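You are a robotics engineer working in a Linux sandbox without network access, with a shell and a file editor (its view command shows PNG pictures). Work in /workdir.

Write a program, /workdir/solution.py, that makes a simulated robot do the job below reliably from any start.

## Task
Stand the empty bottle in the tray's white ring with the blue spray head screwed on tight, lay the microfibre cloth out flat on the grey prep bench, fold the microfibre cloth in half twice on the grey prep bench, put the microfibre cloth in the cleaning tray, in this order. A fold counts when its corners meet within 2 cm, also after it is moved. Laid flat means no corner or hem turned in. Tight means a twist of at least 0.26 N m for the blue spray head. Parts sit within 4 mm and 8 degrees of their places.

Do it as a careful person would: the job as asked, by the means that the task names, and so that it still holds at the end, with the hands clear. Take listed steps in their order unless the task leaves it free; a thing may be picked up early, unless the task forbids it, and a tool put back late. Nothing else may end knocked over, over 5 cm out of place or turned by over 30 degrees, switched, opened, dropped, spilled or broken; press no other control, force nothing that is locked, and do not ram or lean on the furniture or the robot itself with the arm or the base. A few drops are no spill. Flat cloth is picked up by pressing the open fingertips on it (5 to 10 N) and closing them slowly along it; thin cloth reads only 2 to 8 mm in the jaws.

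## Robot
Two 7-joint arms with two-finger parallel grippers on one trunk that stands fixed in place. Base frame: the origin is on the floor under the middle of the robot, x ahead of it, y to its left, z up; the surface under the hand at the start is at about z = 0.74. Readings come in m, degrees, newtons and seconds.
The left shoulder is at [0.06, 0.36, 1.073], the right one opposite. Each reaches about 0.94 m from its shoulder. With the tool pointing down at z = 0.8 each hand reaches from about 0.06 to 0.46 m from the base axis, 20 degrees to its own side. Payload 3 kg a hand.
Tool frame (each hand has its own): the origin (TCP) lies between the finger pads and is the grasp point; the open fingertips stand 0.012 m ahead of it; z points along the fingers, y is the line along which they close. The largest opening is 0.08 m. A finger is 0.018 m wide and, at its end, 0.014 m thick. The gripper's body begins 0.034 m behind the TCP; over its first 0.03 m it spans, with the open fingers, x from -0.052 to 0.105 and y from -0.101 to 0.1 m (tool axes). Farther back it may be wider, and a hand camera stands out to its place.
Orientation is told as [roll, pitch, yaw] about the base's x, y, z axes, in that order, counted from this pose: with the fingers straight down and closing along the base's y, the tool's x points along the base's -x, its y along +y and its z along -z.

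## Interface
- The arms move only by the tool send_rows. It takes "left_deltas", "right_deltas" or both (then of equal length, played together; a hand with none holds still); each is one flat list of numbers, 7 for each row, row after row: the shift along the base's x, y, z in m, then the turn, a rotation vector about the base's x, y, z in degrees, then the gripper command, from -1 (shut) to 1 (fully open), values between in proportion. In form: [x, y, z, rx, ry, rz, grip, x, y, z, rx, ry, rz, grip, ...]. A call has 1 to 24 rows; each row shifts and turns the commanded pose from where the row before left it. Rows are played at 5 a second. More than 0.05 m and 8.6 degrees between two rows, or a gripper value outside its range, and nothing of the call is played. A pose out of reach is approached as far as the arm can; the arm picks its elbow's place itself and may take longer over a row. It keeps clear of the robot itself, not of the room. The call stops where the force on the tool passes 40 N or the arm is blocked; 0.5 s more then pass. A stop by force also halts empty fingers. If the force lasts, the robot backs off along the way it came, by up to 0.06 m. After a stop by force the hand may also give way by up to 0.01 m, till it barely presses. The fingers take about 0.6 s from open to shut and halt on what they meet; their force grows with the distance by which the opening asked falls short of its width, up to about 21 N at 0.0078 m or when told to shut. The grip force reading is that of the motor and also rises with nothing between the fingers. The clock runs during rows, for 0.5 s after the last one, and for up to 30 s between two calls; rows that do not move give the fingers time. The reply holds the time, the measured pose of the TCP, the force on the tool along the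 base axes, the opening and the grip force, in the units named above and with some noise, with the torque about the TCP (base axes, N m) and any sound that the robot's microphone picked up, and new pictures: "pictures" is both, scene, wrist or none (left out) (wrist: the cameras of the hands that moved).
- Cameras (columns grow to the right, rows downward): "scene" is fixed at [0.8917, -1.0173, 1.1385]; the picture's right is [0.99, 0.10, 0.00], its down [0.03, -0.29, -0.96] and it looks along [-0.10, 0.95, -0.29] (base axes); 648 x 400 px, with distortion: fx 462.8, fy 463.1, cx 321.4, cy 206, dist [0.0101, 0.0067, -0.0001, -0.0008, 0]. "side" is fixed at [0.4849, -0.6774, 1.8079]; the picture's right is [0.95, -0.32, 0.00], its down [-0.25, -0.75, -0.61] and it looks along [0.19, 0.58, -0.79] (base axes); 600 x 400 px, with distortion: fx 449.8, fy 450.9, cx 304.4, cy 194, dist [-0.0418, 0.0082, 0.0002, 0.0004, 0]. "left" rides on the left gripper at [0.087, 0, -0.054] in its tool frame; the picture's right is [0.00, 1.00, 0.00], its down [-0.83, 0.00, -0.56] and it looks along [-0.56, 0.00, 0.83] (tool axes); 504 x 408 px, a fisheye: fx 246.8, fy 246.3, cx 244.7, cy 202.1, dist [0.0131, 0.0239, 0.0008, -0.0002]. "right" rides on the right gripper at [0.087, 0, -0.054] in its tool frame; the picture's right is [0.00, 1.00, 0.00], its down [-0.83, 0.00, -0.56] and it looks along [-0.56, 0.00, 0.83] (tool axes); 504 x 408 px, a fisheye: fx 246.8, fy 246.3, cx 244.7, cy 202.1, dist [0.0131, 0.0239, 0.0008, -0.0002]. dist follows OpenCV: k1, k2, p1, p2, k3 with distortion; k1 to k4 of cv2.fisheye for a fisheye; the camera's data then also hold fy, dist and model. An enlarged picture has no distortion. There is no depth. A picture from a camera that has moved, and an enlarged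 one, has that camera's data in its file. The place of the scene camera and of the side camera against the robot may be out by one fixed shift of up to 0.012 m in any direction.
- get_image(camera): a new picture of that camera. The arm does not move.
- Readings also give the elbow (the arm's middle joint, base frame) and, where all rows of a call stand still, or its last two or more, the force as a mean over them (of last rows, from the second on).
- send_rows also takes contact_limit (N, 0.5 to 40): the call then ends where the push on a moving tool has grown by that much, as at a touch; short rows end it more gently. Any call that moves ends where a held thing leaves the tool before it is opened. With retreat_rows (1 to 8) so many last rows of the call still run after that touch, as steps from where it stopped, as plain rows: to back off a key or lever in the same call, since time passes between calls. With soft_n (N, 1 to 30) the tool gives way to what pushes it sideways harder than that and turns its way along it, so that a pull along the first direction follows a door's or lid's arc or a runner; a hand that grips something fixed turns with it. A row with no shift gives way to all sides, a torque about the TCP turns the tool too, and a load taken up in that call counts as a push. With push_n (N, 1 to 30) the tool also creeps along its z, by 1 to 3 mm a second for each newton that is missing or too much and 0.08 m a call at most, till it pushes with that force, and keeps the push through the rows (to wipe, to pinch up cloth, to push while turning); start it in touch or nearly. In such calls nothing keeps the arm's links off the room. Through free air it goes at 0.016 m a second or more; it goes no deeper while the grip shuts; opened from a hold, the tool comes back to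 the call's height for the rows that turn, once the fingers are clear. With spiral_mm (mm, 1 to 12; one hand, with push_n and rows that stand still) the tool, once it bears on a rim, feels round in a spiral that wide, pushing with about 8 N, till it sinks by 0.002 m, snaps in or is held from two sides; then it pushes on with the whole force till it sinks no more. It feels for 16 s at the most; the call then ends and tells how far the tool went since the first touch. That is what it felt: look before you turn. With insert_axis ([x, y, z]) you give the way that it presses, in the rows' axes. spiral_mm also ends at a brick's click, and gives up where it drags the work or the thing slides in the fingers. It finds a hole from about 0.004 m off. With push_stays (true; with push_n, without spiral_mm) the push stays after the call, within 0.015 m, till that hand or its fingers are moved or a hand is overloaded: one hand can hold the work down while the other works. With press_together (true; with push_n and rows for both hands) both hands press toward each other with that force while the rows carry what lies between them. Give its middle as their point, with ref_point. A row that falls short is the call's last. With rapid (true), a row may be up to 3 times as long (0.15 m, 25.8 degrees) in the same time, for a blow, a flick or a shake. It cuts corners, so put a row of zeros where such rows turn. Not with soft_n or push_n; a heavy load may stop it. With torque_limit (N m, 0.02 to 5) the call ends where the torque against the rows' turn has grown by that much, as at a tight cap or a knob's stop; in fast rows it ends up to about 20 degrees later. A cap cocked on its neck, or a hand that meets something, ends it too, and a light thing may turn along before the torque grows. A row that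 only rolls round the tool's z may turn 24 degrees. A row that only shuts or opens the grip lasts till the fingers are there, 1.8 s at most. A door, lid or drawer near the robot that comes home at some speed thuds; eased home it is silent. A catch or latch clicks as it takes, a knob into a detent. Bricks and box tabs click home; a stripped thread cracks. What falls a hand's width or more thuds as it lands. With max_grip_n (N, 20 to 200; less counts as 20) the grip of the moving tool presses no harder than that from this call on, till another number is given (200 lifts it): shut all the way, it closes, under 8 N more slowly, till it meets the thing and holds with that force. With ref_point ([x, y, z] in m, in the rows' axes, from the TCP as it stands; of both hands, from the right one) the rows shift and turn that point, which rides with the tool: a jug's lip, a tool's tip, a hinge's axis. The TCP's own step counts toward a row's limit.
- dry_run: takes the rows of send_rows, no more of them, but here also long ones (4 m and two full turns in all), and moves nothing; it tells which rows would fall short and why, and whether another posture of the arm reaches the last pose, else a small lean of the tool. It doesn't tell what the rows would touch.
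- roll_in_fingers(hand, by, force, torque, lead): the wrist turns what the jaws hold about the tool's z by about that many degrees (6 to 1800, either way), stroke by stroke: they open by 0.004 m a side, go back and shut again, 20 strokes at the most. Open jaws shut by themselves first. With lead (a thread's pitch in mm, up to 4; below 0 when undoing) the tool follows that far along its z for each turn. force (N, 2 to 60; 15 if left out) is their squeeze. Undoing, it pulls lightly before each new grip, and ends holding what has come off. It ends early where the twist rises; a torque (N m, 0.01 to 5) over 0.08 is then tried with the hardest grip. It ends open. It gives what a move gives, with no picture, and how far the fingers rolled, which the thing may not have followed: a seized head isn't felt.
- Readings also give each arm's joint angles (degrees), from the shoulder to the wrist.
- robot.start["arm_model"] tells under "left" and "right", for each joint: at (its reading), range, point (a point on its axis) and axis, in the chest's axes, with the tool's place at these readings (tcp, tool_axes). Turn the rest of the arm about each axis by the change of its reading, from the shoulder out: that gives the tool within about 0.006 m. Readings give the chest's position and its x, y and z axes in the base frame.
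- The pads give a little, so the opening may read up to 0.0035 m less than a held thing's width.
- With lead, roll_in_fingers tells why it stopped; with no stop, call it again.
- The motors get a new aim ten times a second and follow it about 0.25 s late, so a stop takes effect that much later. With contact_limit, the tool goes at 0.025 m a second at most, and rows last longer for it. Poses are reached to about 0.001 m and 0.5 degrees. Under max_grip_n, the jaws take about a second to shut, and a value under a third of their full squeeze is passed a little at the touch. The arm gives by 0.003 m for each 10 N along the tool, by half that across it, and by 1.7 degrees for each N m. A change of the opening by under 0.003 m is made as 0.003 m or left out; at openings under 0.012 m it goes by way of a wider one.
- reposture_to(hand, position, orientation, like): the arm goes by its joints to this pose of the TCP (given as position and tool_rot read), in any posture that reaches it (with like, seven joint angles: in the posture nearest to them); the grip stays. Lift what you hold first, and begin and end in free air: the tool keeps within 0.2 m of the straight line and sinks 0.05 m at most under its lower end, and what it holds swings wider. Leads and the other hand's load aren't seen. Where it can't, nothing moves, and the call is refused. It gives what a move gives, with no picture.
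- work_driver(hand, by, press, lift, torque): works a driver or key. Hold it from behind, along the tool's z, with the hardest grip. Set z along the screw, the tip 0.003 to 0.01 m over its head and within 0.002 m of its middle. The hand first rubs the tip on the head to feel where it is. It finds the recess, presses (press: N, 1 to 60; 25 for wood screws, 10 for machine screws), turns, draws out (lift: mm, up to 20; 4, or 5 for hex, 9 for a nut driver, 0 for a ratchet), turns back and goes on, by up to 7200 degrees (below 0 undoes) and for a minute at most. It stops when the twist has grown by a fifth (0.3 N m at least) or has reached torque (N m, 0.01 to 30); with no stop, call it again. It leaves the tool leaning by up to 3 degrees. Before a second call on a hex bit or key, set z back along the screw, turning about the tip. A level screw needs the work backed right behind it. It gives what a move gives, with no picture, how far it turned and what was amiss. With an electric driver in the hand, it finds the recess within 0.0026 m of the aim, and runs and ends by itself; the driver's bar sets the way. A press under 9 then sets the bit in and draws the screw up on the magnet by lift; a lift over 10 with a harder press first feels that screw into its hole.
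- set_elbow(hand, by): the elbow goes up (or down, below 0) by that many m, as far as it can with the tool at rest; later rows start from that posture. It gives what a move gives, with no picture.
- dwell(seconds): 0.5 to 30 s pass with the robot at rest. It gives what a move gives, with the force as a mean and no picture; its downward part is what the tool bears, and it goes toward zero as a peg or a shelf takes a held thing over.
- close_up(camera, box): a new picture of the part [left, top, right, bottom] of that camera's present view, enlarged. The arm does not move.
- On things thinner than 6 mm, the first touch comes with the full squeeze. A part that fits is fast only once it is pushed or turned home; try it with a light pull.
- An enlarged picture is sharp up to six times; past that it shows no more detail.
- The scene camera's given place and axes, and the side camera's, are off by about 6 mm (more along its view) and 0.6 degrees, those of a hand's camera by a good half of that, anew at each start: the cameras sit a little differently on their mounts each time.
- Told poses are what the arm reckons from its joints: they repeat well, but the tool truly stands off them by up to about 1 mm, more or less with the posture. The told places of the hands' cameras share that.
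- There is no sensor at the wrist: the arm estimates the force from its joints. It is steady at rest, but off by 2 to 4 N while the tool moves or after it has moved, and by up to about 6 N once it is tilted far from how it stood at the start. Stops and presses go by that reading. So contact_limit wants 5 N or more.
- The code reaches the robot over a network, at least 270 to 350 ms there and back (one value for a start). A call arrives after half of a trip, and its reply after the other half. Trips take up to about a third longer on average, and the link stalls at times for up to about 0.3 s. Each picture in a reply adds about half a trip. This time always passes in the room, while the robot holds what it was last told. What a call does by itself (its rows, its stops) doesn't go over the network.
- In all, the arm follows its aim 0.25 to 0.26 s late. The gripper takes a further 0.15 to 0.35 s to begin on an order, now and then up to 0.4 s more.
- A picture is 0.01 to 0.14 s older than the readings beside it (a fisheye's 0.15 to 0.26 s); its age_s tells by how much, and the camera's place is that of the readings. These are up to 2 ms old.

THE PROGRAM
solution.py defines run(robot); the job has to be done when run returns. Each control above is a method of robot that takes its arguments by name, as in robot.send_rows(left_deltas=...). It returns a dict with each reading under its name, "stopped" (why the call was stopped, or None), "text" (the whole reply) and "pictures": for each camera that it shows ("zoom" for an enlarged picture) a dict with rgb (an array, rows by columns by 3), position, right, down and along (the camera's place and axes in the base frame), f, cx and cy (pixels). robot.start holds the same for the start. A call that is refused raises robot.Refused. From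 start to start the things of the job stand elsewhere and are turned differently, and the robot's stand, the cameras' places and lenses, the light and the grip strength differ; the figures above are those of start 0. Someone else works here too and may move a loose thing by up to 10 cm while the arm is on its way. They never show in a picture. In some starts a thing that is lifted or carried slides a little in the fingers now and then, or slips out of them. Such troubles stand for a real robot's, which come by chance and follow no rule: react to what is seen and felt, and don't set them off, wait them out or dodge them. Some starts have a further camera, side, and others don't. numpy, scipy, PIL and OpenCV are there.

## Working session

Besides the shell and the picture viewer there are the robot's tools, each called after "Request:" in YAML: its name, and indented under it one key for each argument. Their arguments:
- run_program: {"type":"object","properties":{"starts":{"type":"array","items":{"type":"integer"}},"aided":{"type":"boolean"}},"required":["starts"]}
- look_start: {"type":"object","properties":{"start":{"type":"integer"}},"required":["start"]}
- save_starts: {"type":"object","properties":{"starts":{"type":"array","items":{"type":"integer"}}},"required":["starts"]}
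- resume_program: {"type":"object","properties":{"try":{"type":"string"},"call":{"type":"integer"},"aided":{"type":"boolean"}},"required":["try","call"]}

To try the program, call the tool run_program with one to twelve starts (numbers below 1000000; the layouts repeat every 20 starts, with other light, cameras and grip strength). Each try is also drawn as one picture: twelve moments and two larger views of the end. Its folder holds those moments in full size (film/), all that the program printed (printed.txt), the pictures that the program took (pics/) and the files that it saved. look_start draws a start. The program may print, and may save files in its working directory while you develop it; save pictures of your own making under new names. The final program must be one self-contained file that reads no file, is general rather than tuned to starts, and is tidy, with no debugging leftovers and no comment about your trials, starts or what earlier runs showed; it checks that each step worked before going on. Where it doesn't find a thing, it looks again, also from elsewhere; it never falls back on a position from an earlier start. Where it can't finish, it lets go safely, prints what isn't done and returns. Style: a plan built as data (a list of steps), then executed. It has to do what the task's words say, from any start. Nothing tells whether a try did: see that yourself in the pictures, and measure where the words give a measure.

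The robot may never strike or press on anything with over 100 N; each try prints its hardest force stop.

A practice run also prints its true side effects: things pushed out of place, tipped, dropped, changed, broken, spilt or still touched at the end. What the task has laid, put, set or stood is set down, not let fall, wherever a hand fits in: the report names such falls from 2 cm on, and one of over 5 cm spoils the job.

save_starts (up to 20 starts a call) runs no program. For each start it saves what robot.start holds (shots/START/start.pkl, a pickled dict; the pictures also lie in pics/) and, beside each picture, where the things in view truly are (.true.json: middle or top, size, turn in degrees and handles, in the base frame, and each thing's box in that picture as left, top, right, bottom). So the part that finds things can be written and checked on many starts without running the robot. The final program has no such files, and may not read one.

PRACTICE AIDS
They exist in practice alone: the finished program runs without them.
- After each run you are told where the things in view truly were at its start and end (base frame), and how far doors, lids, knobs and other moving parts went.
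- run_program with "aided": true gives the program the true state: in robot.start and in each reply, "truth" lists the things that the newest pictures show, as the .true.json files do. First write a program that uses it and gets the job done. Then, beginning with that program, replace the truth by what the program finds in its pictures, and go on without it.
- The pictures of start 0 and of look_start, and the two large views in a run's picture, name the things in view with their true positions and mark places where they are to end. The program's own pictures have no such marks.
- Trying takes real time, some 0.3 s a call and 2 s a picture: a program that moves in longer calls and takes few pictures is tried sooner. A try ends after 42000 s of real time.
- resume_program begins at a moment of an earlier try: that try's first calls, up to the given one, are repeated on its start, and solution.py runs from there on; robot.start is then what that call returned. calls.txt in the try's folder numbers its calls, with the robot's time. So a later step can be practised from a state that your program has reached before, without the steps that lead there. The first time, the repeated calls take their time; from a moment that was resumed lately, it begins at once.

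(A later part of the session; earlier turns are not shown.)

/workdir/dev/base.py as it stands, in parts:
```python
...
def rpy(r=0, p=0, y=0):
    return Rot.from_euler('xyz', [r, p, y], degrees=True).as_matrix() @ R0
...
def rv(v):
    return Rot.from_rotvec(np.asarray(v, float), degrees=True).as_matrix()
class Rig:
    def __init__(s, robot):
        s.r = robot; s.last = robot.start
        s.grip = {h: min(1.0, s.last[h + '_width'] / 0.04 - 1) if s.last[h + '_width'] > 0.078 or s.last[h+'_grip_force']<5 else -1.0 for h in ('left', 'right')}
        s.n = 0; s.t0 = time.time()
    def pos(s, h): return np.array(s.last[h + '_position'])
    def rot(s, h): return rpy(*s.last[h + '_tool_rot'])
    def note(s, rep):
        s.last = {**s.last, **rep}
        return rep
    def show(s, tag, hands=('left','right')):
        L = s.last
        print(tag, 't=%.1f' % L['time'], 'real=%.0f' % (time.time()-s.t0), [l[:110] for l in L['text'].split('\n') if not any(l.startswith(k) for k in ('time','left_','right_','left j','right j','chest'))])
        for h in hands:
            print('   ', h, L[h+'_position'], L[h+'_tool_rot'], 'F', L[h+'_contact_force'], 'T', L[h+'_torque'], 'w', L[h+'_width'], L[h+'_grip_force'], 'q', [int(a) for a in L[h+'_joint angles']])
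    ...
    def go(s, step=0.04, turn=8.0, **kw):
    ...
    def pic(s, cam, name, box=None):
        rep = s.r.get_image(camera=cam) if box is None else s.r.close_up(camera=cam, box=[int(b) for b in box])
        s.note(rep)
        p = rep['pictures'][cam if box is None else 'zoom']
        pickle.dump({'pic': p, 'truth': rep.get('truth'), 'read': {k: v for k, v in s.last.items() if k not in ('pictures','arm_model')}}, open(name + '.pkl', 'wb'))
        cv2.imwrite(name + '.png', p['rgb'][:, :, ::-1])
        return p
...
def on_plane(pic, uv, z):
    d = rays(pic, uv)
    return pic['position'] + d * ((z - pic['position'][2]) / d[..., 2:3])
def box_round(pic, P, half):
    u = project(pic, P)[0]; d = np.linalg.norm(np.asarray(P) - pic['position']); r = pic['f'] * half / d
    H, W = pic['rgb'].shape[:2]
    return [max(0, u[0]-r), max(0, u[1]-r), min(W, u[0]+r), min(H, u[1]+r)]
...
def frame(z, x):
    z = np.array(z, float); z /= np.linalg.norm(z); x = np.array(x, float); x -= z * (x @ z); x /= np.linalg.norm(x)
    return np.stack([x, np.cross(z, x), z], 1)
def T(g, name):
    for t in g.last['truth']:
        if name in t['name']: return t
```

```bash
cd /workdir && ls runs && python3 - <<'EOF'
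s=open('dev/base.py').read()
s=s.replace("'stopped:', L.get('stopped'), [l for l","[l[:110] for l").replace("print('STOP', rep['stopped']); break","break")
open('dev/base.py','w').write(s)
EOF
cat > solution.py <<'EOF'
import sys, os, time
sys.path.insert(0, '/workdir/dev')
from base import *
def run(robot):
    g = Rig(robot); H=('right',)
    for k in range(14):
        R = rv([0,0,-6]) @ g.rot('right')
        rep = g.go(right=dict(R=R), turn=3.1)
        L = g.last
        print(k, 'yaw', L['right_tool_rot'][2], 'z', L['right_position'][2], 'Tr', L['right_torque'][2], 'Tl', L['left_torque'][2], 'w', L['right_width'], [l[:110] for l in L['text'].split('\n') if not any(l.startswith(k) for k in ('time','left_','right_','left j','right j','chest'))], [(t['name'][:8], t['yaw']) for t in L.get('truth') or [] if 'spray' in t['name'] and 'yaw' in t])
        if 'crack' in L['text']: break
    g.pic('scene', 's2z', box_round(g.pic('scene','s1'), [0.653,-0.015,0.91], 0.06)); print(T(g,'head'),T(g,'bottle'))
EOF
```

```text
002_start0
003_start0
004_start0
005_start0
006_start0
```

Request:
resume_program:
  try: "runs/006_start0"
  call: 35
  aided: true

```text
start 0: the program ran to its end; ended at 72 s after 16 calls; force stops 0; side effects: kit bottle is still touched; kit head is still touched; picture: runs/007_start0/film.png
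truly, at the start (base frame, m): empty spray bottle middle [0.653, -0.015, 0.822], turned -89.0 degrees; blue spray head middle [0.617, -0.111, 0.844], turned -78.0 degrees; microfibre cloth middle [0.479, -0.193, 0.761], its own corners [[0.436, -0.087, 0.747], [0.457, -0.23, 0.742], [0.437, -0.179, 0.804], [0.558, -0.093, 0.742]], 30% lying open; grey prep bench top [0.715, 0.15, 0.74], turned -90.0 degrees; kit tray top [0.493, 0.46, 0.744], turned -90.0 degrees; new spray trigger middle [0.613, -0.093, 0.902], turned to -0.0 degrees (shut 0.0, open 22.0); steel stand middle [0.618, -0.117, 0.816], turned -78.0 degrees
truly, at the end (base frame, m): empty spray bottle middle [0.653, -0.014, 0.823], turned -88.0 degrees; blue spray head middle [0.651, -0.009, 0.858], turned -71.0 degrees; microfibre cloth middle [0.479, -0.193, 0.761], its own corners [[0.436, -0.087, 0.747], [0.457, -0.23, 0.742], [0.437, -0.179, 0.804], [0.558, -0.093, 0.742]], 30% lying open; grey prep bench top [0.715, 0.15, 0.74], turned -90.0 degrees; new spray trigger middle [0.645, 0.009, 0.916], turned to -0.0 degrees (shut 0.0, open 22.0); steel stand middle [0.618, -0.117, 0.816], turned -78.0 degrees; rim block box middle [0.735, -0.19, 0.5], turned -90.0 degrees; descaler box middle [0.855, -0.19, 0.503], turned -90.0 degrees
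truly, parts that move: new spray trigger turns from 0 (shut) to 22 (open) degrees: -0 at the start, -0 to -0 on the way, -0 at the end
0 yaw 6.7 z 0.933 Tr -0.04 Tl 0.25 w 0.0189 [] [('empty sp', -88.0), ('blue spr', 7.0)]
1 yaw 0.7 z 0.9329 Tr -0.01 Tl 0.25 w 0.0189 [] [('empty sp', -88.0), ('blue spr', 1.0)]
2 yaw -5.5 z 0.9328 Tr -0.01 Tl 0.25 w 0.0189 [] [('empty sp', -88.0), ('blue spr', -5.0)]
3 yaw -11.0 z 0.9328 Tr 0.05 Tl 0.25 w 0.0189 [] [('empty sp', -88.0), ('blue spr', -11.0)]
4 yaw -17.3 z 0.9327 Tr 0.02 Tl 0.23 w 0.0189 [] [('empty sp', -88.0), ('blue spr', -17.0)]
5 yaw -23.4 z 0.9326 Tr -0.03 Tl 0.23 w 0.0189 [] [('empty sp', -88.0), ('blue spr', -23.0)]
6 yaw -29.2 z 0.9331 Tr -0.05 Tl 0.32 w 0.0189 [] [('empty sp', -88.0), ('blue spr', -29.0)]
7 yaw -35.3 z 0.9327 Tr -0.06 Tl 0.24 w 0.0189 [] [('empty sp', -88.0), ('blue spr', -35.0)]
8 yaw -41.4 z 0.9327 Tr -0.07 Tl 0.27 w 0.0189 [] [('empty sp', -88.0), ('blue spr', -41.0)]
9 yaw -47.5 z 0.9326 Tr -0.02 Tl 0.27 w 0.0189 [] [('empty sp', -88.0), ('blue spr', -47.0)]
10 yaw -53.1 z 0.9326 Tr 0.08 Tl 0.27 w 0.0189 [] [('empty sp', -88.0), ('blue spr', -53.0)]
11 yaw -59.2 z 0.9326 Tr 0.07 Tl 0.28 w 0.0189 [] [('empty sp', -88.0), ('blue spr', -59.0)]
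12 yaw -65.1 z 0.9327 Tr -0.01 Tl 0.28 w 0.0189 [] [('empty sp', -88.0), ('blue spr', -65.0)]
13 yaw -71.3 z 0.9327 Tr -0.09 Tl 0.28 w 0.0189 [] [('empty sp', -88.0), ('blue spr', -71.0)]
{'name': 'blue spray head', 'centre': [0.651, -0.009, 0.858], 'size': [0.064, 0.028, 0.178], 'yaw': -71.0, 'tilt': 0, 'foot_top_z': [0.769, 0.947]} {'name': 'empty spray bottle', 'centre': [0.653, -0.015, 0.823], 'size': [0.048, 0.047, 0.164], 'yaw': -88.0, 'tilt': 0, 'foot_top_z': [0.741, 0.905]}
```

```bash
cd /workdir && cat > solution.py <<'EOF'
import sys, os, time
sys.path.insert(0, '/workdir/dev')
from base import *
def line(g, k):
    L = g.last
    print(k, 't', L['time'], 'yaw', L['right_tool_rot'][2], 'z', L['right_position'][2], 'Tr', L['right_torque'][2], 'Tl', L['left_torque'][2], 'Fz', L['right_contact_force'][2], 'w', L['right_width'], [l[:60] for l in L['text'].split('\n') if not any(l.startswith(k) for k in ('time','left_','right_','left j','right j','chest'))], [(t['name'][:5], t['yaw'], t['foot_top_z'][0]) for t in L.get('truth') or [] if 'spray' in t['name'] and 'yaw' in t])
def run(robot):
    g = Rig(robot); H=('right',)
    rep = g.go(right=dict(R=rpy(0,0,-78)), turn=12, push_n=4, torque_limit=0.25); line(g,'stroke')
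    for s in range(4):
        if rep['stopped']: break
        p = g.pos('right'); R = g.rot('right')
        up = p + [0,0,0.032]
        g.go(right=[dict(g=0.0, n=3), dict(p=up, n=2), dict(R=rv([0,0,90])@R, n=4), dict(R=rv([0,0,180])@R, n=4), dict(n=1), dict(p=p, n=3), dict(n=1), dict(g=-1, n=1)], rapid=True); line(g,'regrasp')
        R = g.rot('right')
        rep = g.go(right=[dict(R=rv([0,0,-90]) @ R), dict(R=rv([0,0,-180]) @ R)], turn=11.3, push_n=4, torque_limit=0.25); line(g,'stroke')
    for k in range(12):
        R = rv([0,0,-4]) @ g.rot('right')
        rep = g.go(right=dict(R=R), turn=4.1); line(g,k)
        if 'crack' in g.last['text']: break
EOF
```

```text
(no output)
```

Request:
resume_program:
  try: "runs/006_start0"
  call: 35
  aided: true

```text
start 0: the program ran to its end; ended at 76 s after 15 calls; force stops 0; side effects: kit bottle is still touched; kit head is still touched; picture: runs/008_start0/film.png
truly, at the start (base frame, m): empty spray bottle middle [0.653, -0.015, 0.822], turned -89.0 degrees; blue spray head middle [0.617, -0.111, 0.844], turned -78.0 degrees; microfibre cloth middle [0.479, -0.193, 0.761], its own corners [[0.436, -0.087, 0.747], [0.457, -0.23, 0.742], [0.437, -0.179, 0.804], [0.558, -0.093, 0.742]], 30% lying open; grey prep bench top [0.715, 0.15, 0.74], turned -90.0 degrees; kit tray top [0.493, 0.46, 0.744], turned -90.0 degrees; new spray trigger middle [0.613, -0.093, 0.902], turned to -0.0 degrees (shut 0.0, open 22.0); steel stand middle [0.618, -0.117, 0.816], turned -78.0 degrees
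truly, at the end (base frame, m): empty spray bottle middle [0.651, -0.015, 0.822], turned -104.0 degrees; blue spray head middle [0.657, -0.015, 0.856], turned 176.0 degrees; microfibre cloth middle [0.479, -0.193, 0.761], its own corners [[0.436, -0.087, 0.747], [0.457, -0.23, 0.742], [0.437, -0.179, 0.804], [0.558, -0.093, 0.742]], 30% lying open; grey prep bench top [0.715, 0.15, 0.74], turned -90.0 degrees; new spray trigger middle [0.676, -0.016, 0.914], turned to -0.0 degrees (shut 0.0, open 22.0); steel stand middle [0.618, -0.117, 0.816], turned -78.0 degrees; rim block box middle [0.735, -0.19, 0.5], turned -90.0 degrees; descaler box middle [0.855, -0.19, 0.503], turned -90.0 degrees
truly, parts that move: new spray trigger turns from 0 (shut) to 22 (open) degrees: -0 at the start, -0 to -0 on the way, -0 at the end
stroke t 55.5 yaw -78.1 z 0.9319 Tr 0.02 Tl 0.24 Fz 3.4 w 0.0189 [] [('empty', -88.0, 0.74), ('blue ', -78.0, 0.768)]
regrasp t 60.9 yaw 101.8 z 0.9305 Tr -0.06 Tl 0.19 Fz 2.1 w 0.0189 [] [('empty', -88.0, 0.74), ('blue ', -78.0, 0.768)]
stroke t 63.3 yaw 23.6 z 0.9298 Tr -0.26 Tl 0.47 Fz 1.2 w 0.0189 ['stopped in row 9 (right hand): the torque grew by the amount'] [('empty', -90.0, 0.74), ('blue ', -157.0, 0.767)]
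0 t 64.4 yaw 21.1 z 0.9298 Tr 0.32 Tl -0.14 Fz 0.8 w 0.0189 [] [('empty', -91.0, 0.74), ('blue ', -159.0, 0.767)]
1 t 65.4 yaw 16.9 z 0.9297 Tr 0.36 Tl -0.18 Fz 1.0 w 0.0189 [] [('empty', -91.0, 0.74), ('blue ', -163.0, 0.767)]
2 t 66.4 yaw 13.2 z 0.9297 Tr 0.5 Tl -0.26 Fz 2.2 w 0.0189 [] [('empty', -91.0, 0.74), ('blue ', -166.0, 0.767)]
3 t 67.4 yaw 9.0 z 0.9296 Tr 0.43 Tl -0.23 Fz 2.1 w 0.0189 [] [('empty', -91.0, 0.74), ('blue ', -171.0, 0.767)]
4 t 68.4 yaw 5.4 z 0.9297 Tr 0.61 Tl -0.37 Fz 0.3 w 0.0196 [] [('empty', -92.0, 0.74), ('blue ', -172.0, 0.767)]
5 t 69.5 yaw 1.6 z 0.9297 Tr 0.64 Tl -0.45 Fz 0.2 w 0.0204 [] [('empty', -93.0, 0.74), ('blue ', -173.0, 0.767)]
6 t 70.5 yaw -2.4 z 0.9297 Tr 0.69 Tl -0.52 Fz 2.2 w 0.0207 [] [('empty', -94.0, 0.74), ('blue ', -174.0, 0.767)]
7 t 71.5 yaw -6.5 z 0.9299 Tr 0.62 Tl -0.42 Fz 1.3 w 0.0211 [] [('empty', -98.0, 0.74), ('blue ', -178.0, 0.767)]
8 t 72.5 yaw -10.4 z 0.9297 Tr 0.67 Tl -0.38 Fz 0.6 w 0.0211 [] [('empty', -102.0, 0.74), ('blue ', 178.0, 0.767)]
9 t 73.5 yaw -14.1 z 0.9298 Tr 0.89 Tl -0.64 Fz 0.8 w 0.0222 [] [('empty', -102.0, 0.74), ('blue ', 178.0, 0.767)]
10 t 74.5 yaw -17.9 z 0.9298 Tr 0.99 Tl -0.6 Fz 1.7 w 0.0237 [] [('empty', -102.0, 0.74), ('blue ', 178.0, 0.767)]
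11 t 75.5 yaw -21.9 z 0.9294 Tr 0.97 Tl -0.74 Fz 0.0 w 0.0248 [] [('empty', -104.0, 0.74), ('blue ', 176.0, 0.767)]
```

```bash
cd /workdir/runs/008*; cat printed.txt | cut -c1-230 | head -8
```

```text
stroke t 55.5 yaw -78.1 z 0.9319 Tr 0.02 Tl 0.24 Fz 3.4 w 0.0189 [] [('empty', -88.0, 0.74), ('blue ', -78.0, 0.768)]
regrasp t 60.9 yaw 101.8 z 0.9305 Tr -0.06 Tl 0.19 Fz 2.1 w 0.0189 [] [('empty', -88.0, 0.74), ('blue ', -78.0, 0.768)]
stroke t 63.3 yaw 23.6 z 0.9298 Tr -0.26 Tl 0.47 Fz 1.2 w 0.0189 ['stopped in row 9 (right hand): the torque grew by the amount'] [('empty', -90.0, 0.74), ('blue ', -157.0, 0.767)]
0 t 64.4 yaw 21.1 z 0.9298 Tr 0.32 Tl -0.14 Fz 0.8 w 0.0189 [] [('empty', -91.0, 0.74), ('blue ', -159.0, 0.767)]
1 t 65.4 yaw 16.9 z 0.9297 Tr 0.36 Tl -0.18 Fz 1.0 w 0.0189 [] [('empty', -91.0, 0.74), ('blue ', -163.0, 0.767)]
2 t 66.4 yaw 13.2 z 0.9297 Tr 0.5 Tl -0.26 Fz 2.2 w 0.0189 [] [('empty', -91.0, 0.74), ('blue ', -166.0, 0.767)]
3 t 67.4 yaw 9.0 z 0.9296 Tr 0.43 Tl -0.23 Fz 2.1 w 0.0189 [] [('empty', -91.0, 0.74), ('blue ', -171.0, 0.767)]
4 t 68.4 yaw 5.4 z 0.9297 Tr 0.61 Tl -0.37 Fz 0.3 w 0.0196 [] [('empty', -92.0, 0.74), ('blue ', -172.0, 0.767)]
```

```bash
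cd /workdir && python3 - <<'EOF'
s=open('dev/base.py').read()
s+='''
def keep(g, name):
    for cam, p in g.last['pictures'].items():
        pickle.dump({'pic': p, 'truth': g.last.get('truth'), 'read': {k: v for k, v in g.last.items() if k not in ('pictures','arm_model')}}, open(name + '_' + cam + '.pkl', 'wb'))
        cv2.imwrite(name + '_' + cam + '.png', p['rgb'][:, :, ::-1])
def extra(g):
    return [l[:70] for l in g.last['text'].split('\\n') if not any(l.startswith(k) for k in ('time','left_','right_','left j','right j','chest'))]
def START():
    return int(os.getcwd().split('start')[-1])
'''
s=s.replace("""        s.last = {**s.last, **rep}
""","""        s.last = {**s.last, **rep}
        for t in rep.get('truth') or []: s.truth[t['name']] = t
""").replace("s.n = 0;","s.truth = {t['name']: t for t in s.last.get('truth') or []}; s.n = 0;")
s=s.replace("    for t in g.last['truth']:\n        if name in t['name']: return t","    for t in g.truth.values():\n        if name in t['name']: return t")
open('dev/base.py','w').write(s)
EOF
cat > solution.py <<'EOF'
import sys, os, time
sys.path.insert(0, '/workdir/dev')
from base import *
def line(g, k):
    L = g.last; b = T(g,'bottle'); h = T(g,'head')
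    print(k, 't', L['time'], 'real %.0f' % (time.time()-g.t0), 'R', L['right_position'], L['right_tool_rot'][2], 'T', L['right_torque'][2], L['left_torque'][2], 'F', L['right_contact_force'], 'w', L['right_width'], L['left_width'], L['right_grip_force'], extra(g), 'bot', b['centre'], b['yaw'], b['tilt'], 'head', h['centre'], h['yaw'], h['tilt'])
def axis(h):
    a = np.radians(h['yaw']); return np.array(h['centre'][:2]) + 0.006*np.array([np.cos(a), np.sin(a)])
def run(robot):
    g = Rig(robot)
    g.go(right=dict(p=[0.47,-0.16,1.12], R=rpy(0,15,0)), left=dict(p=[0.47,0.36,1.12], R=rpy(0,15,0)), step=0.05, pictures='wrist'); keep(g, 'survey'); line(g,'survey')
    p = g.last['pictures']
    g.pic('right', 'fingers_r', [90,230,410,370]); g.pic('left', 'fingers_l', [90,230,410,370])
    b = np.array(T(g,'bottle')['centre']); s = axis(T(g,'head')); yaw = T(g,'head')['yaw'] + 180
    Rl = frame([0,-1,-0.05],[0,0,1]); Rr = rpy(0,0,yaw)
    g.go(left=[dict(p=[b[0], b[1]+0.2, 0.93], R=Rl, n=8), dict(p=[b[0], b[1]+0.1, 0.815], n=4), dict(n=1)], right=dict(p=[s[0], s[1], 0.975], R=Rr, n=10), rapid=True, pictures='wrist'); keep(g, 'pre'); line(g,'pre')
    p = g.last['pictures']
    g.pic('right', 'headz', box_round(p['right'], [*s, 0.905], 0.05)); g.pic('left', 'botz', box_round(p['left'], [*b[:2], 0.82], 0.06))
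    b = np.array(T(g,'bottle')['centre']); s = axis(T(g,'head')); yaw = T(g,'head')['yaw'] + 180; Rr = rpy(0,0,yaw)
    g.go(left=[dict(p=[b[0], b[1]+0.06, 0.815], step=0.03), dict(p=[b[0], b[1]+0.002, 0.815], step=0.02), dict(n=1)], right=[dict(p=[s[0], s[1], 0.965], R=Rr), dict(p=[s[0], s[1], 0.920], step=0.015)], pictures='wrist'); keep(g, 'at'); line(g,'at')
    g.go(left=dict(g=-1, n=1), right=dict(g=-1, n=1))
    g.go(right=[dict(p=[s[0], s[1], 0.94], step=0.01), dict(p=[s[0], s[1], 1.08], step=0.03)], left=dict(n=1), pictures='wrist'); keep(g, 'lift'); line(g,'lift')
    b = np.array(T(g,'bottle')['centre'])
    g.go(right=dict(p=[b[0], b[1], 1.08], step=0.02), pictures='both'); keep(g, 'over'); line(g,'over')
    g.pic('right', 'overz', box_round(g.last['pictures']['right'], [*b[:2], 0.96], 0.06))
    g.go(right=[dict(p=[b[0], b[1], 1.055], step=0.01), dict(p=[b[0], b[1], 0.955], step=0.025)]); line(g,'down')
    g.go(right=dict(p=[b[0], b[1], 0.925], step=0.005), contact_limit=6); line(g,'touch')
    for k in range(5):
        R = g.rot('right')
        rep = g.go(right=[dict(R=rv([0,0,-90]) @ R), dict(R=rv([0,0,-180]) @ R)], turn=15.1, push_n=4, torque_limit=0.3); line(g,'stroke')
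        if rep['stopped']: break
        p = g.pos('right'); R = g.rot('right')
        g.go(right=[dict(g=0.0, n=3), dict(p=p + [0,0,0.032], n=2), dict(R=rv([0,0,90])@R, n=4), dict(R=rv([0,0,180])@R, n=4), dict(n=1), dict(p=p+[0,0,0.001], n=2), dict(n=1), dict(g=-1, n=1)], rapid=True); line(g,'regrasp')
    for k in range(8):
        g.go(right=dict(R=rv([0,0,-6]) @ g.rot('right')), turn=6.1); line(g,k)
        if g.last['right_width'] > 0.0198 or g.last['right_torque'][2] > 0.65: break
    p = g.pos('right'); yaw = T(g,'head')['yaw'] % 180; yaw = yaw - 180 * (yaw > 120)
    g.go(right=[dict(R=rv([0,0,3]) @ g.rot('right')), dict(g=1, n=4), dict(p=p+[0,0,0.06], n=2), dict(p=[0.45,-0.3,1.08], R=rpy(0,0,0), n=8)], left=[dict(n=1), dict(g=1, n=6), dict(p=g.pos('left')+[0,0.1,0.0], n=3), dict(p=g.pos('left')+[-0.02,0.15,0.17], n=4), dict(p=[b[0],b[1],0.995], R=rpy(0,0,yaw), n=9)], rapid=True, pictures='wrist'); keep(g, 'top'); line(g,'top'); g.show('top')
    s = axis(T(g,'head')); yaw += (T(g,'head')['yaw'] - yaw + 90) % 180 - 90
    g.pic('left', 'topz', box_round(g.last['pictures']['left'], [*s, 0.89], 0.06))
    g.go(left=[dict(p=[s[0], s[1], 0.98], R=rpy(0,0,yaw)), dict(p=[s[0], s[1], 0.932], step=0.015), dict(n=1), dict(g=-1, n=1)])
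    ring = np.array(T(g,'kit tray')['top'][:2]) + [0.137, 0.06]
    g.go(left=[dict(p=[s[0], s[1], 0.94], step=0.008), dict(p=[ring[0]-0.02, ring[1]-0.24, 0.94], R=rpy(0,0,0), step=0.03), dict(p=[ring[0]-0.02, ring[1]-0.2, 0.978], step=0.02), dict(p=[ring[0]+0.02, ring[1]-0.075, 0.978], step=0.03)], pictures='wrist'); keep(g, 'carry'); line(g,'carry')
    g.pic('left', 'carryz', box_round(g.last['pictures']['left'], [ring[0], ring[1]-0.04, 0.78], 0.09))
    g.go(left=[dict(p=[ring[0], ring[1], 0.978], step=0.02)], pictures='wrist'); keep(g, 'ring'); line(g,'ring')
    g.go(left=dict(p=[ring[0], ring[1], 0.925], step=0.005), contact_limit=6, pictures='wrist'); keep(g, 'in'); line(g,'in'); g.show('in')
EOF
python3 - <<'EOF'
import sys; sys.path.insert(0,'/workdir/dev')
from base import *
d=pickle.load(open('/workdir/runs/002_start0/ring_z.pkl','rb')); p=d['pic']
for z in (0.765,0.77,0.775):
    P=on_plane(p,[[98,253],[299,253],[198,152],[198,355],[111,253],[286,253]],z); print(z,P[:4].mean(0), P[1]-P[0], P[5]-P[4])
EOF
```

```text
0.765 [0.6315649  0.50542201 0.765     ] [-7.94624302e-05  5.77999535e-02  0.00000000e+00] [-6.91837069e-05  5.03233419e-02  0.00000000e+00]
0.77 [0.63099119 0.50533472 0.77      ] [-7.81082647e-05  5.68149509e-02  0.00000000e+00] [-6.80047071e-05  4.94657526e-02  0.00000000e+00]
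0.775 [0.63041749 0.50524743 0.775     ] [-7.67540992e-05  5.58299483e-02  0.00000000e+00] [-6.68257074e-05  4.86081632e-02  0.00000000e+00]
```

```bash
cd /workdir && sed -i 's/\[0.137, 0.06\]/[0.137, 0.045]/' solution.py && python3 -c "import ast;ast.parse(open('solution.py').read())"
```

```text
(no output)
```

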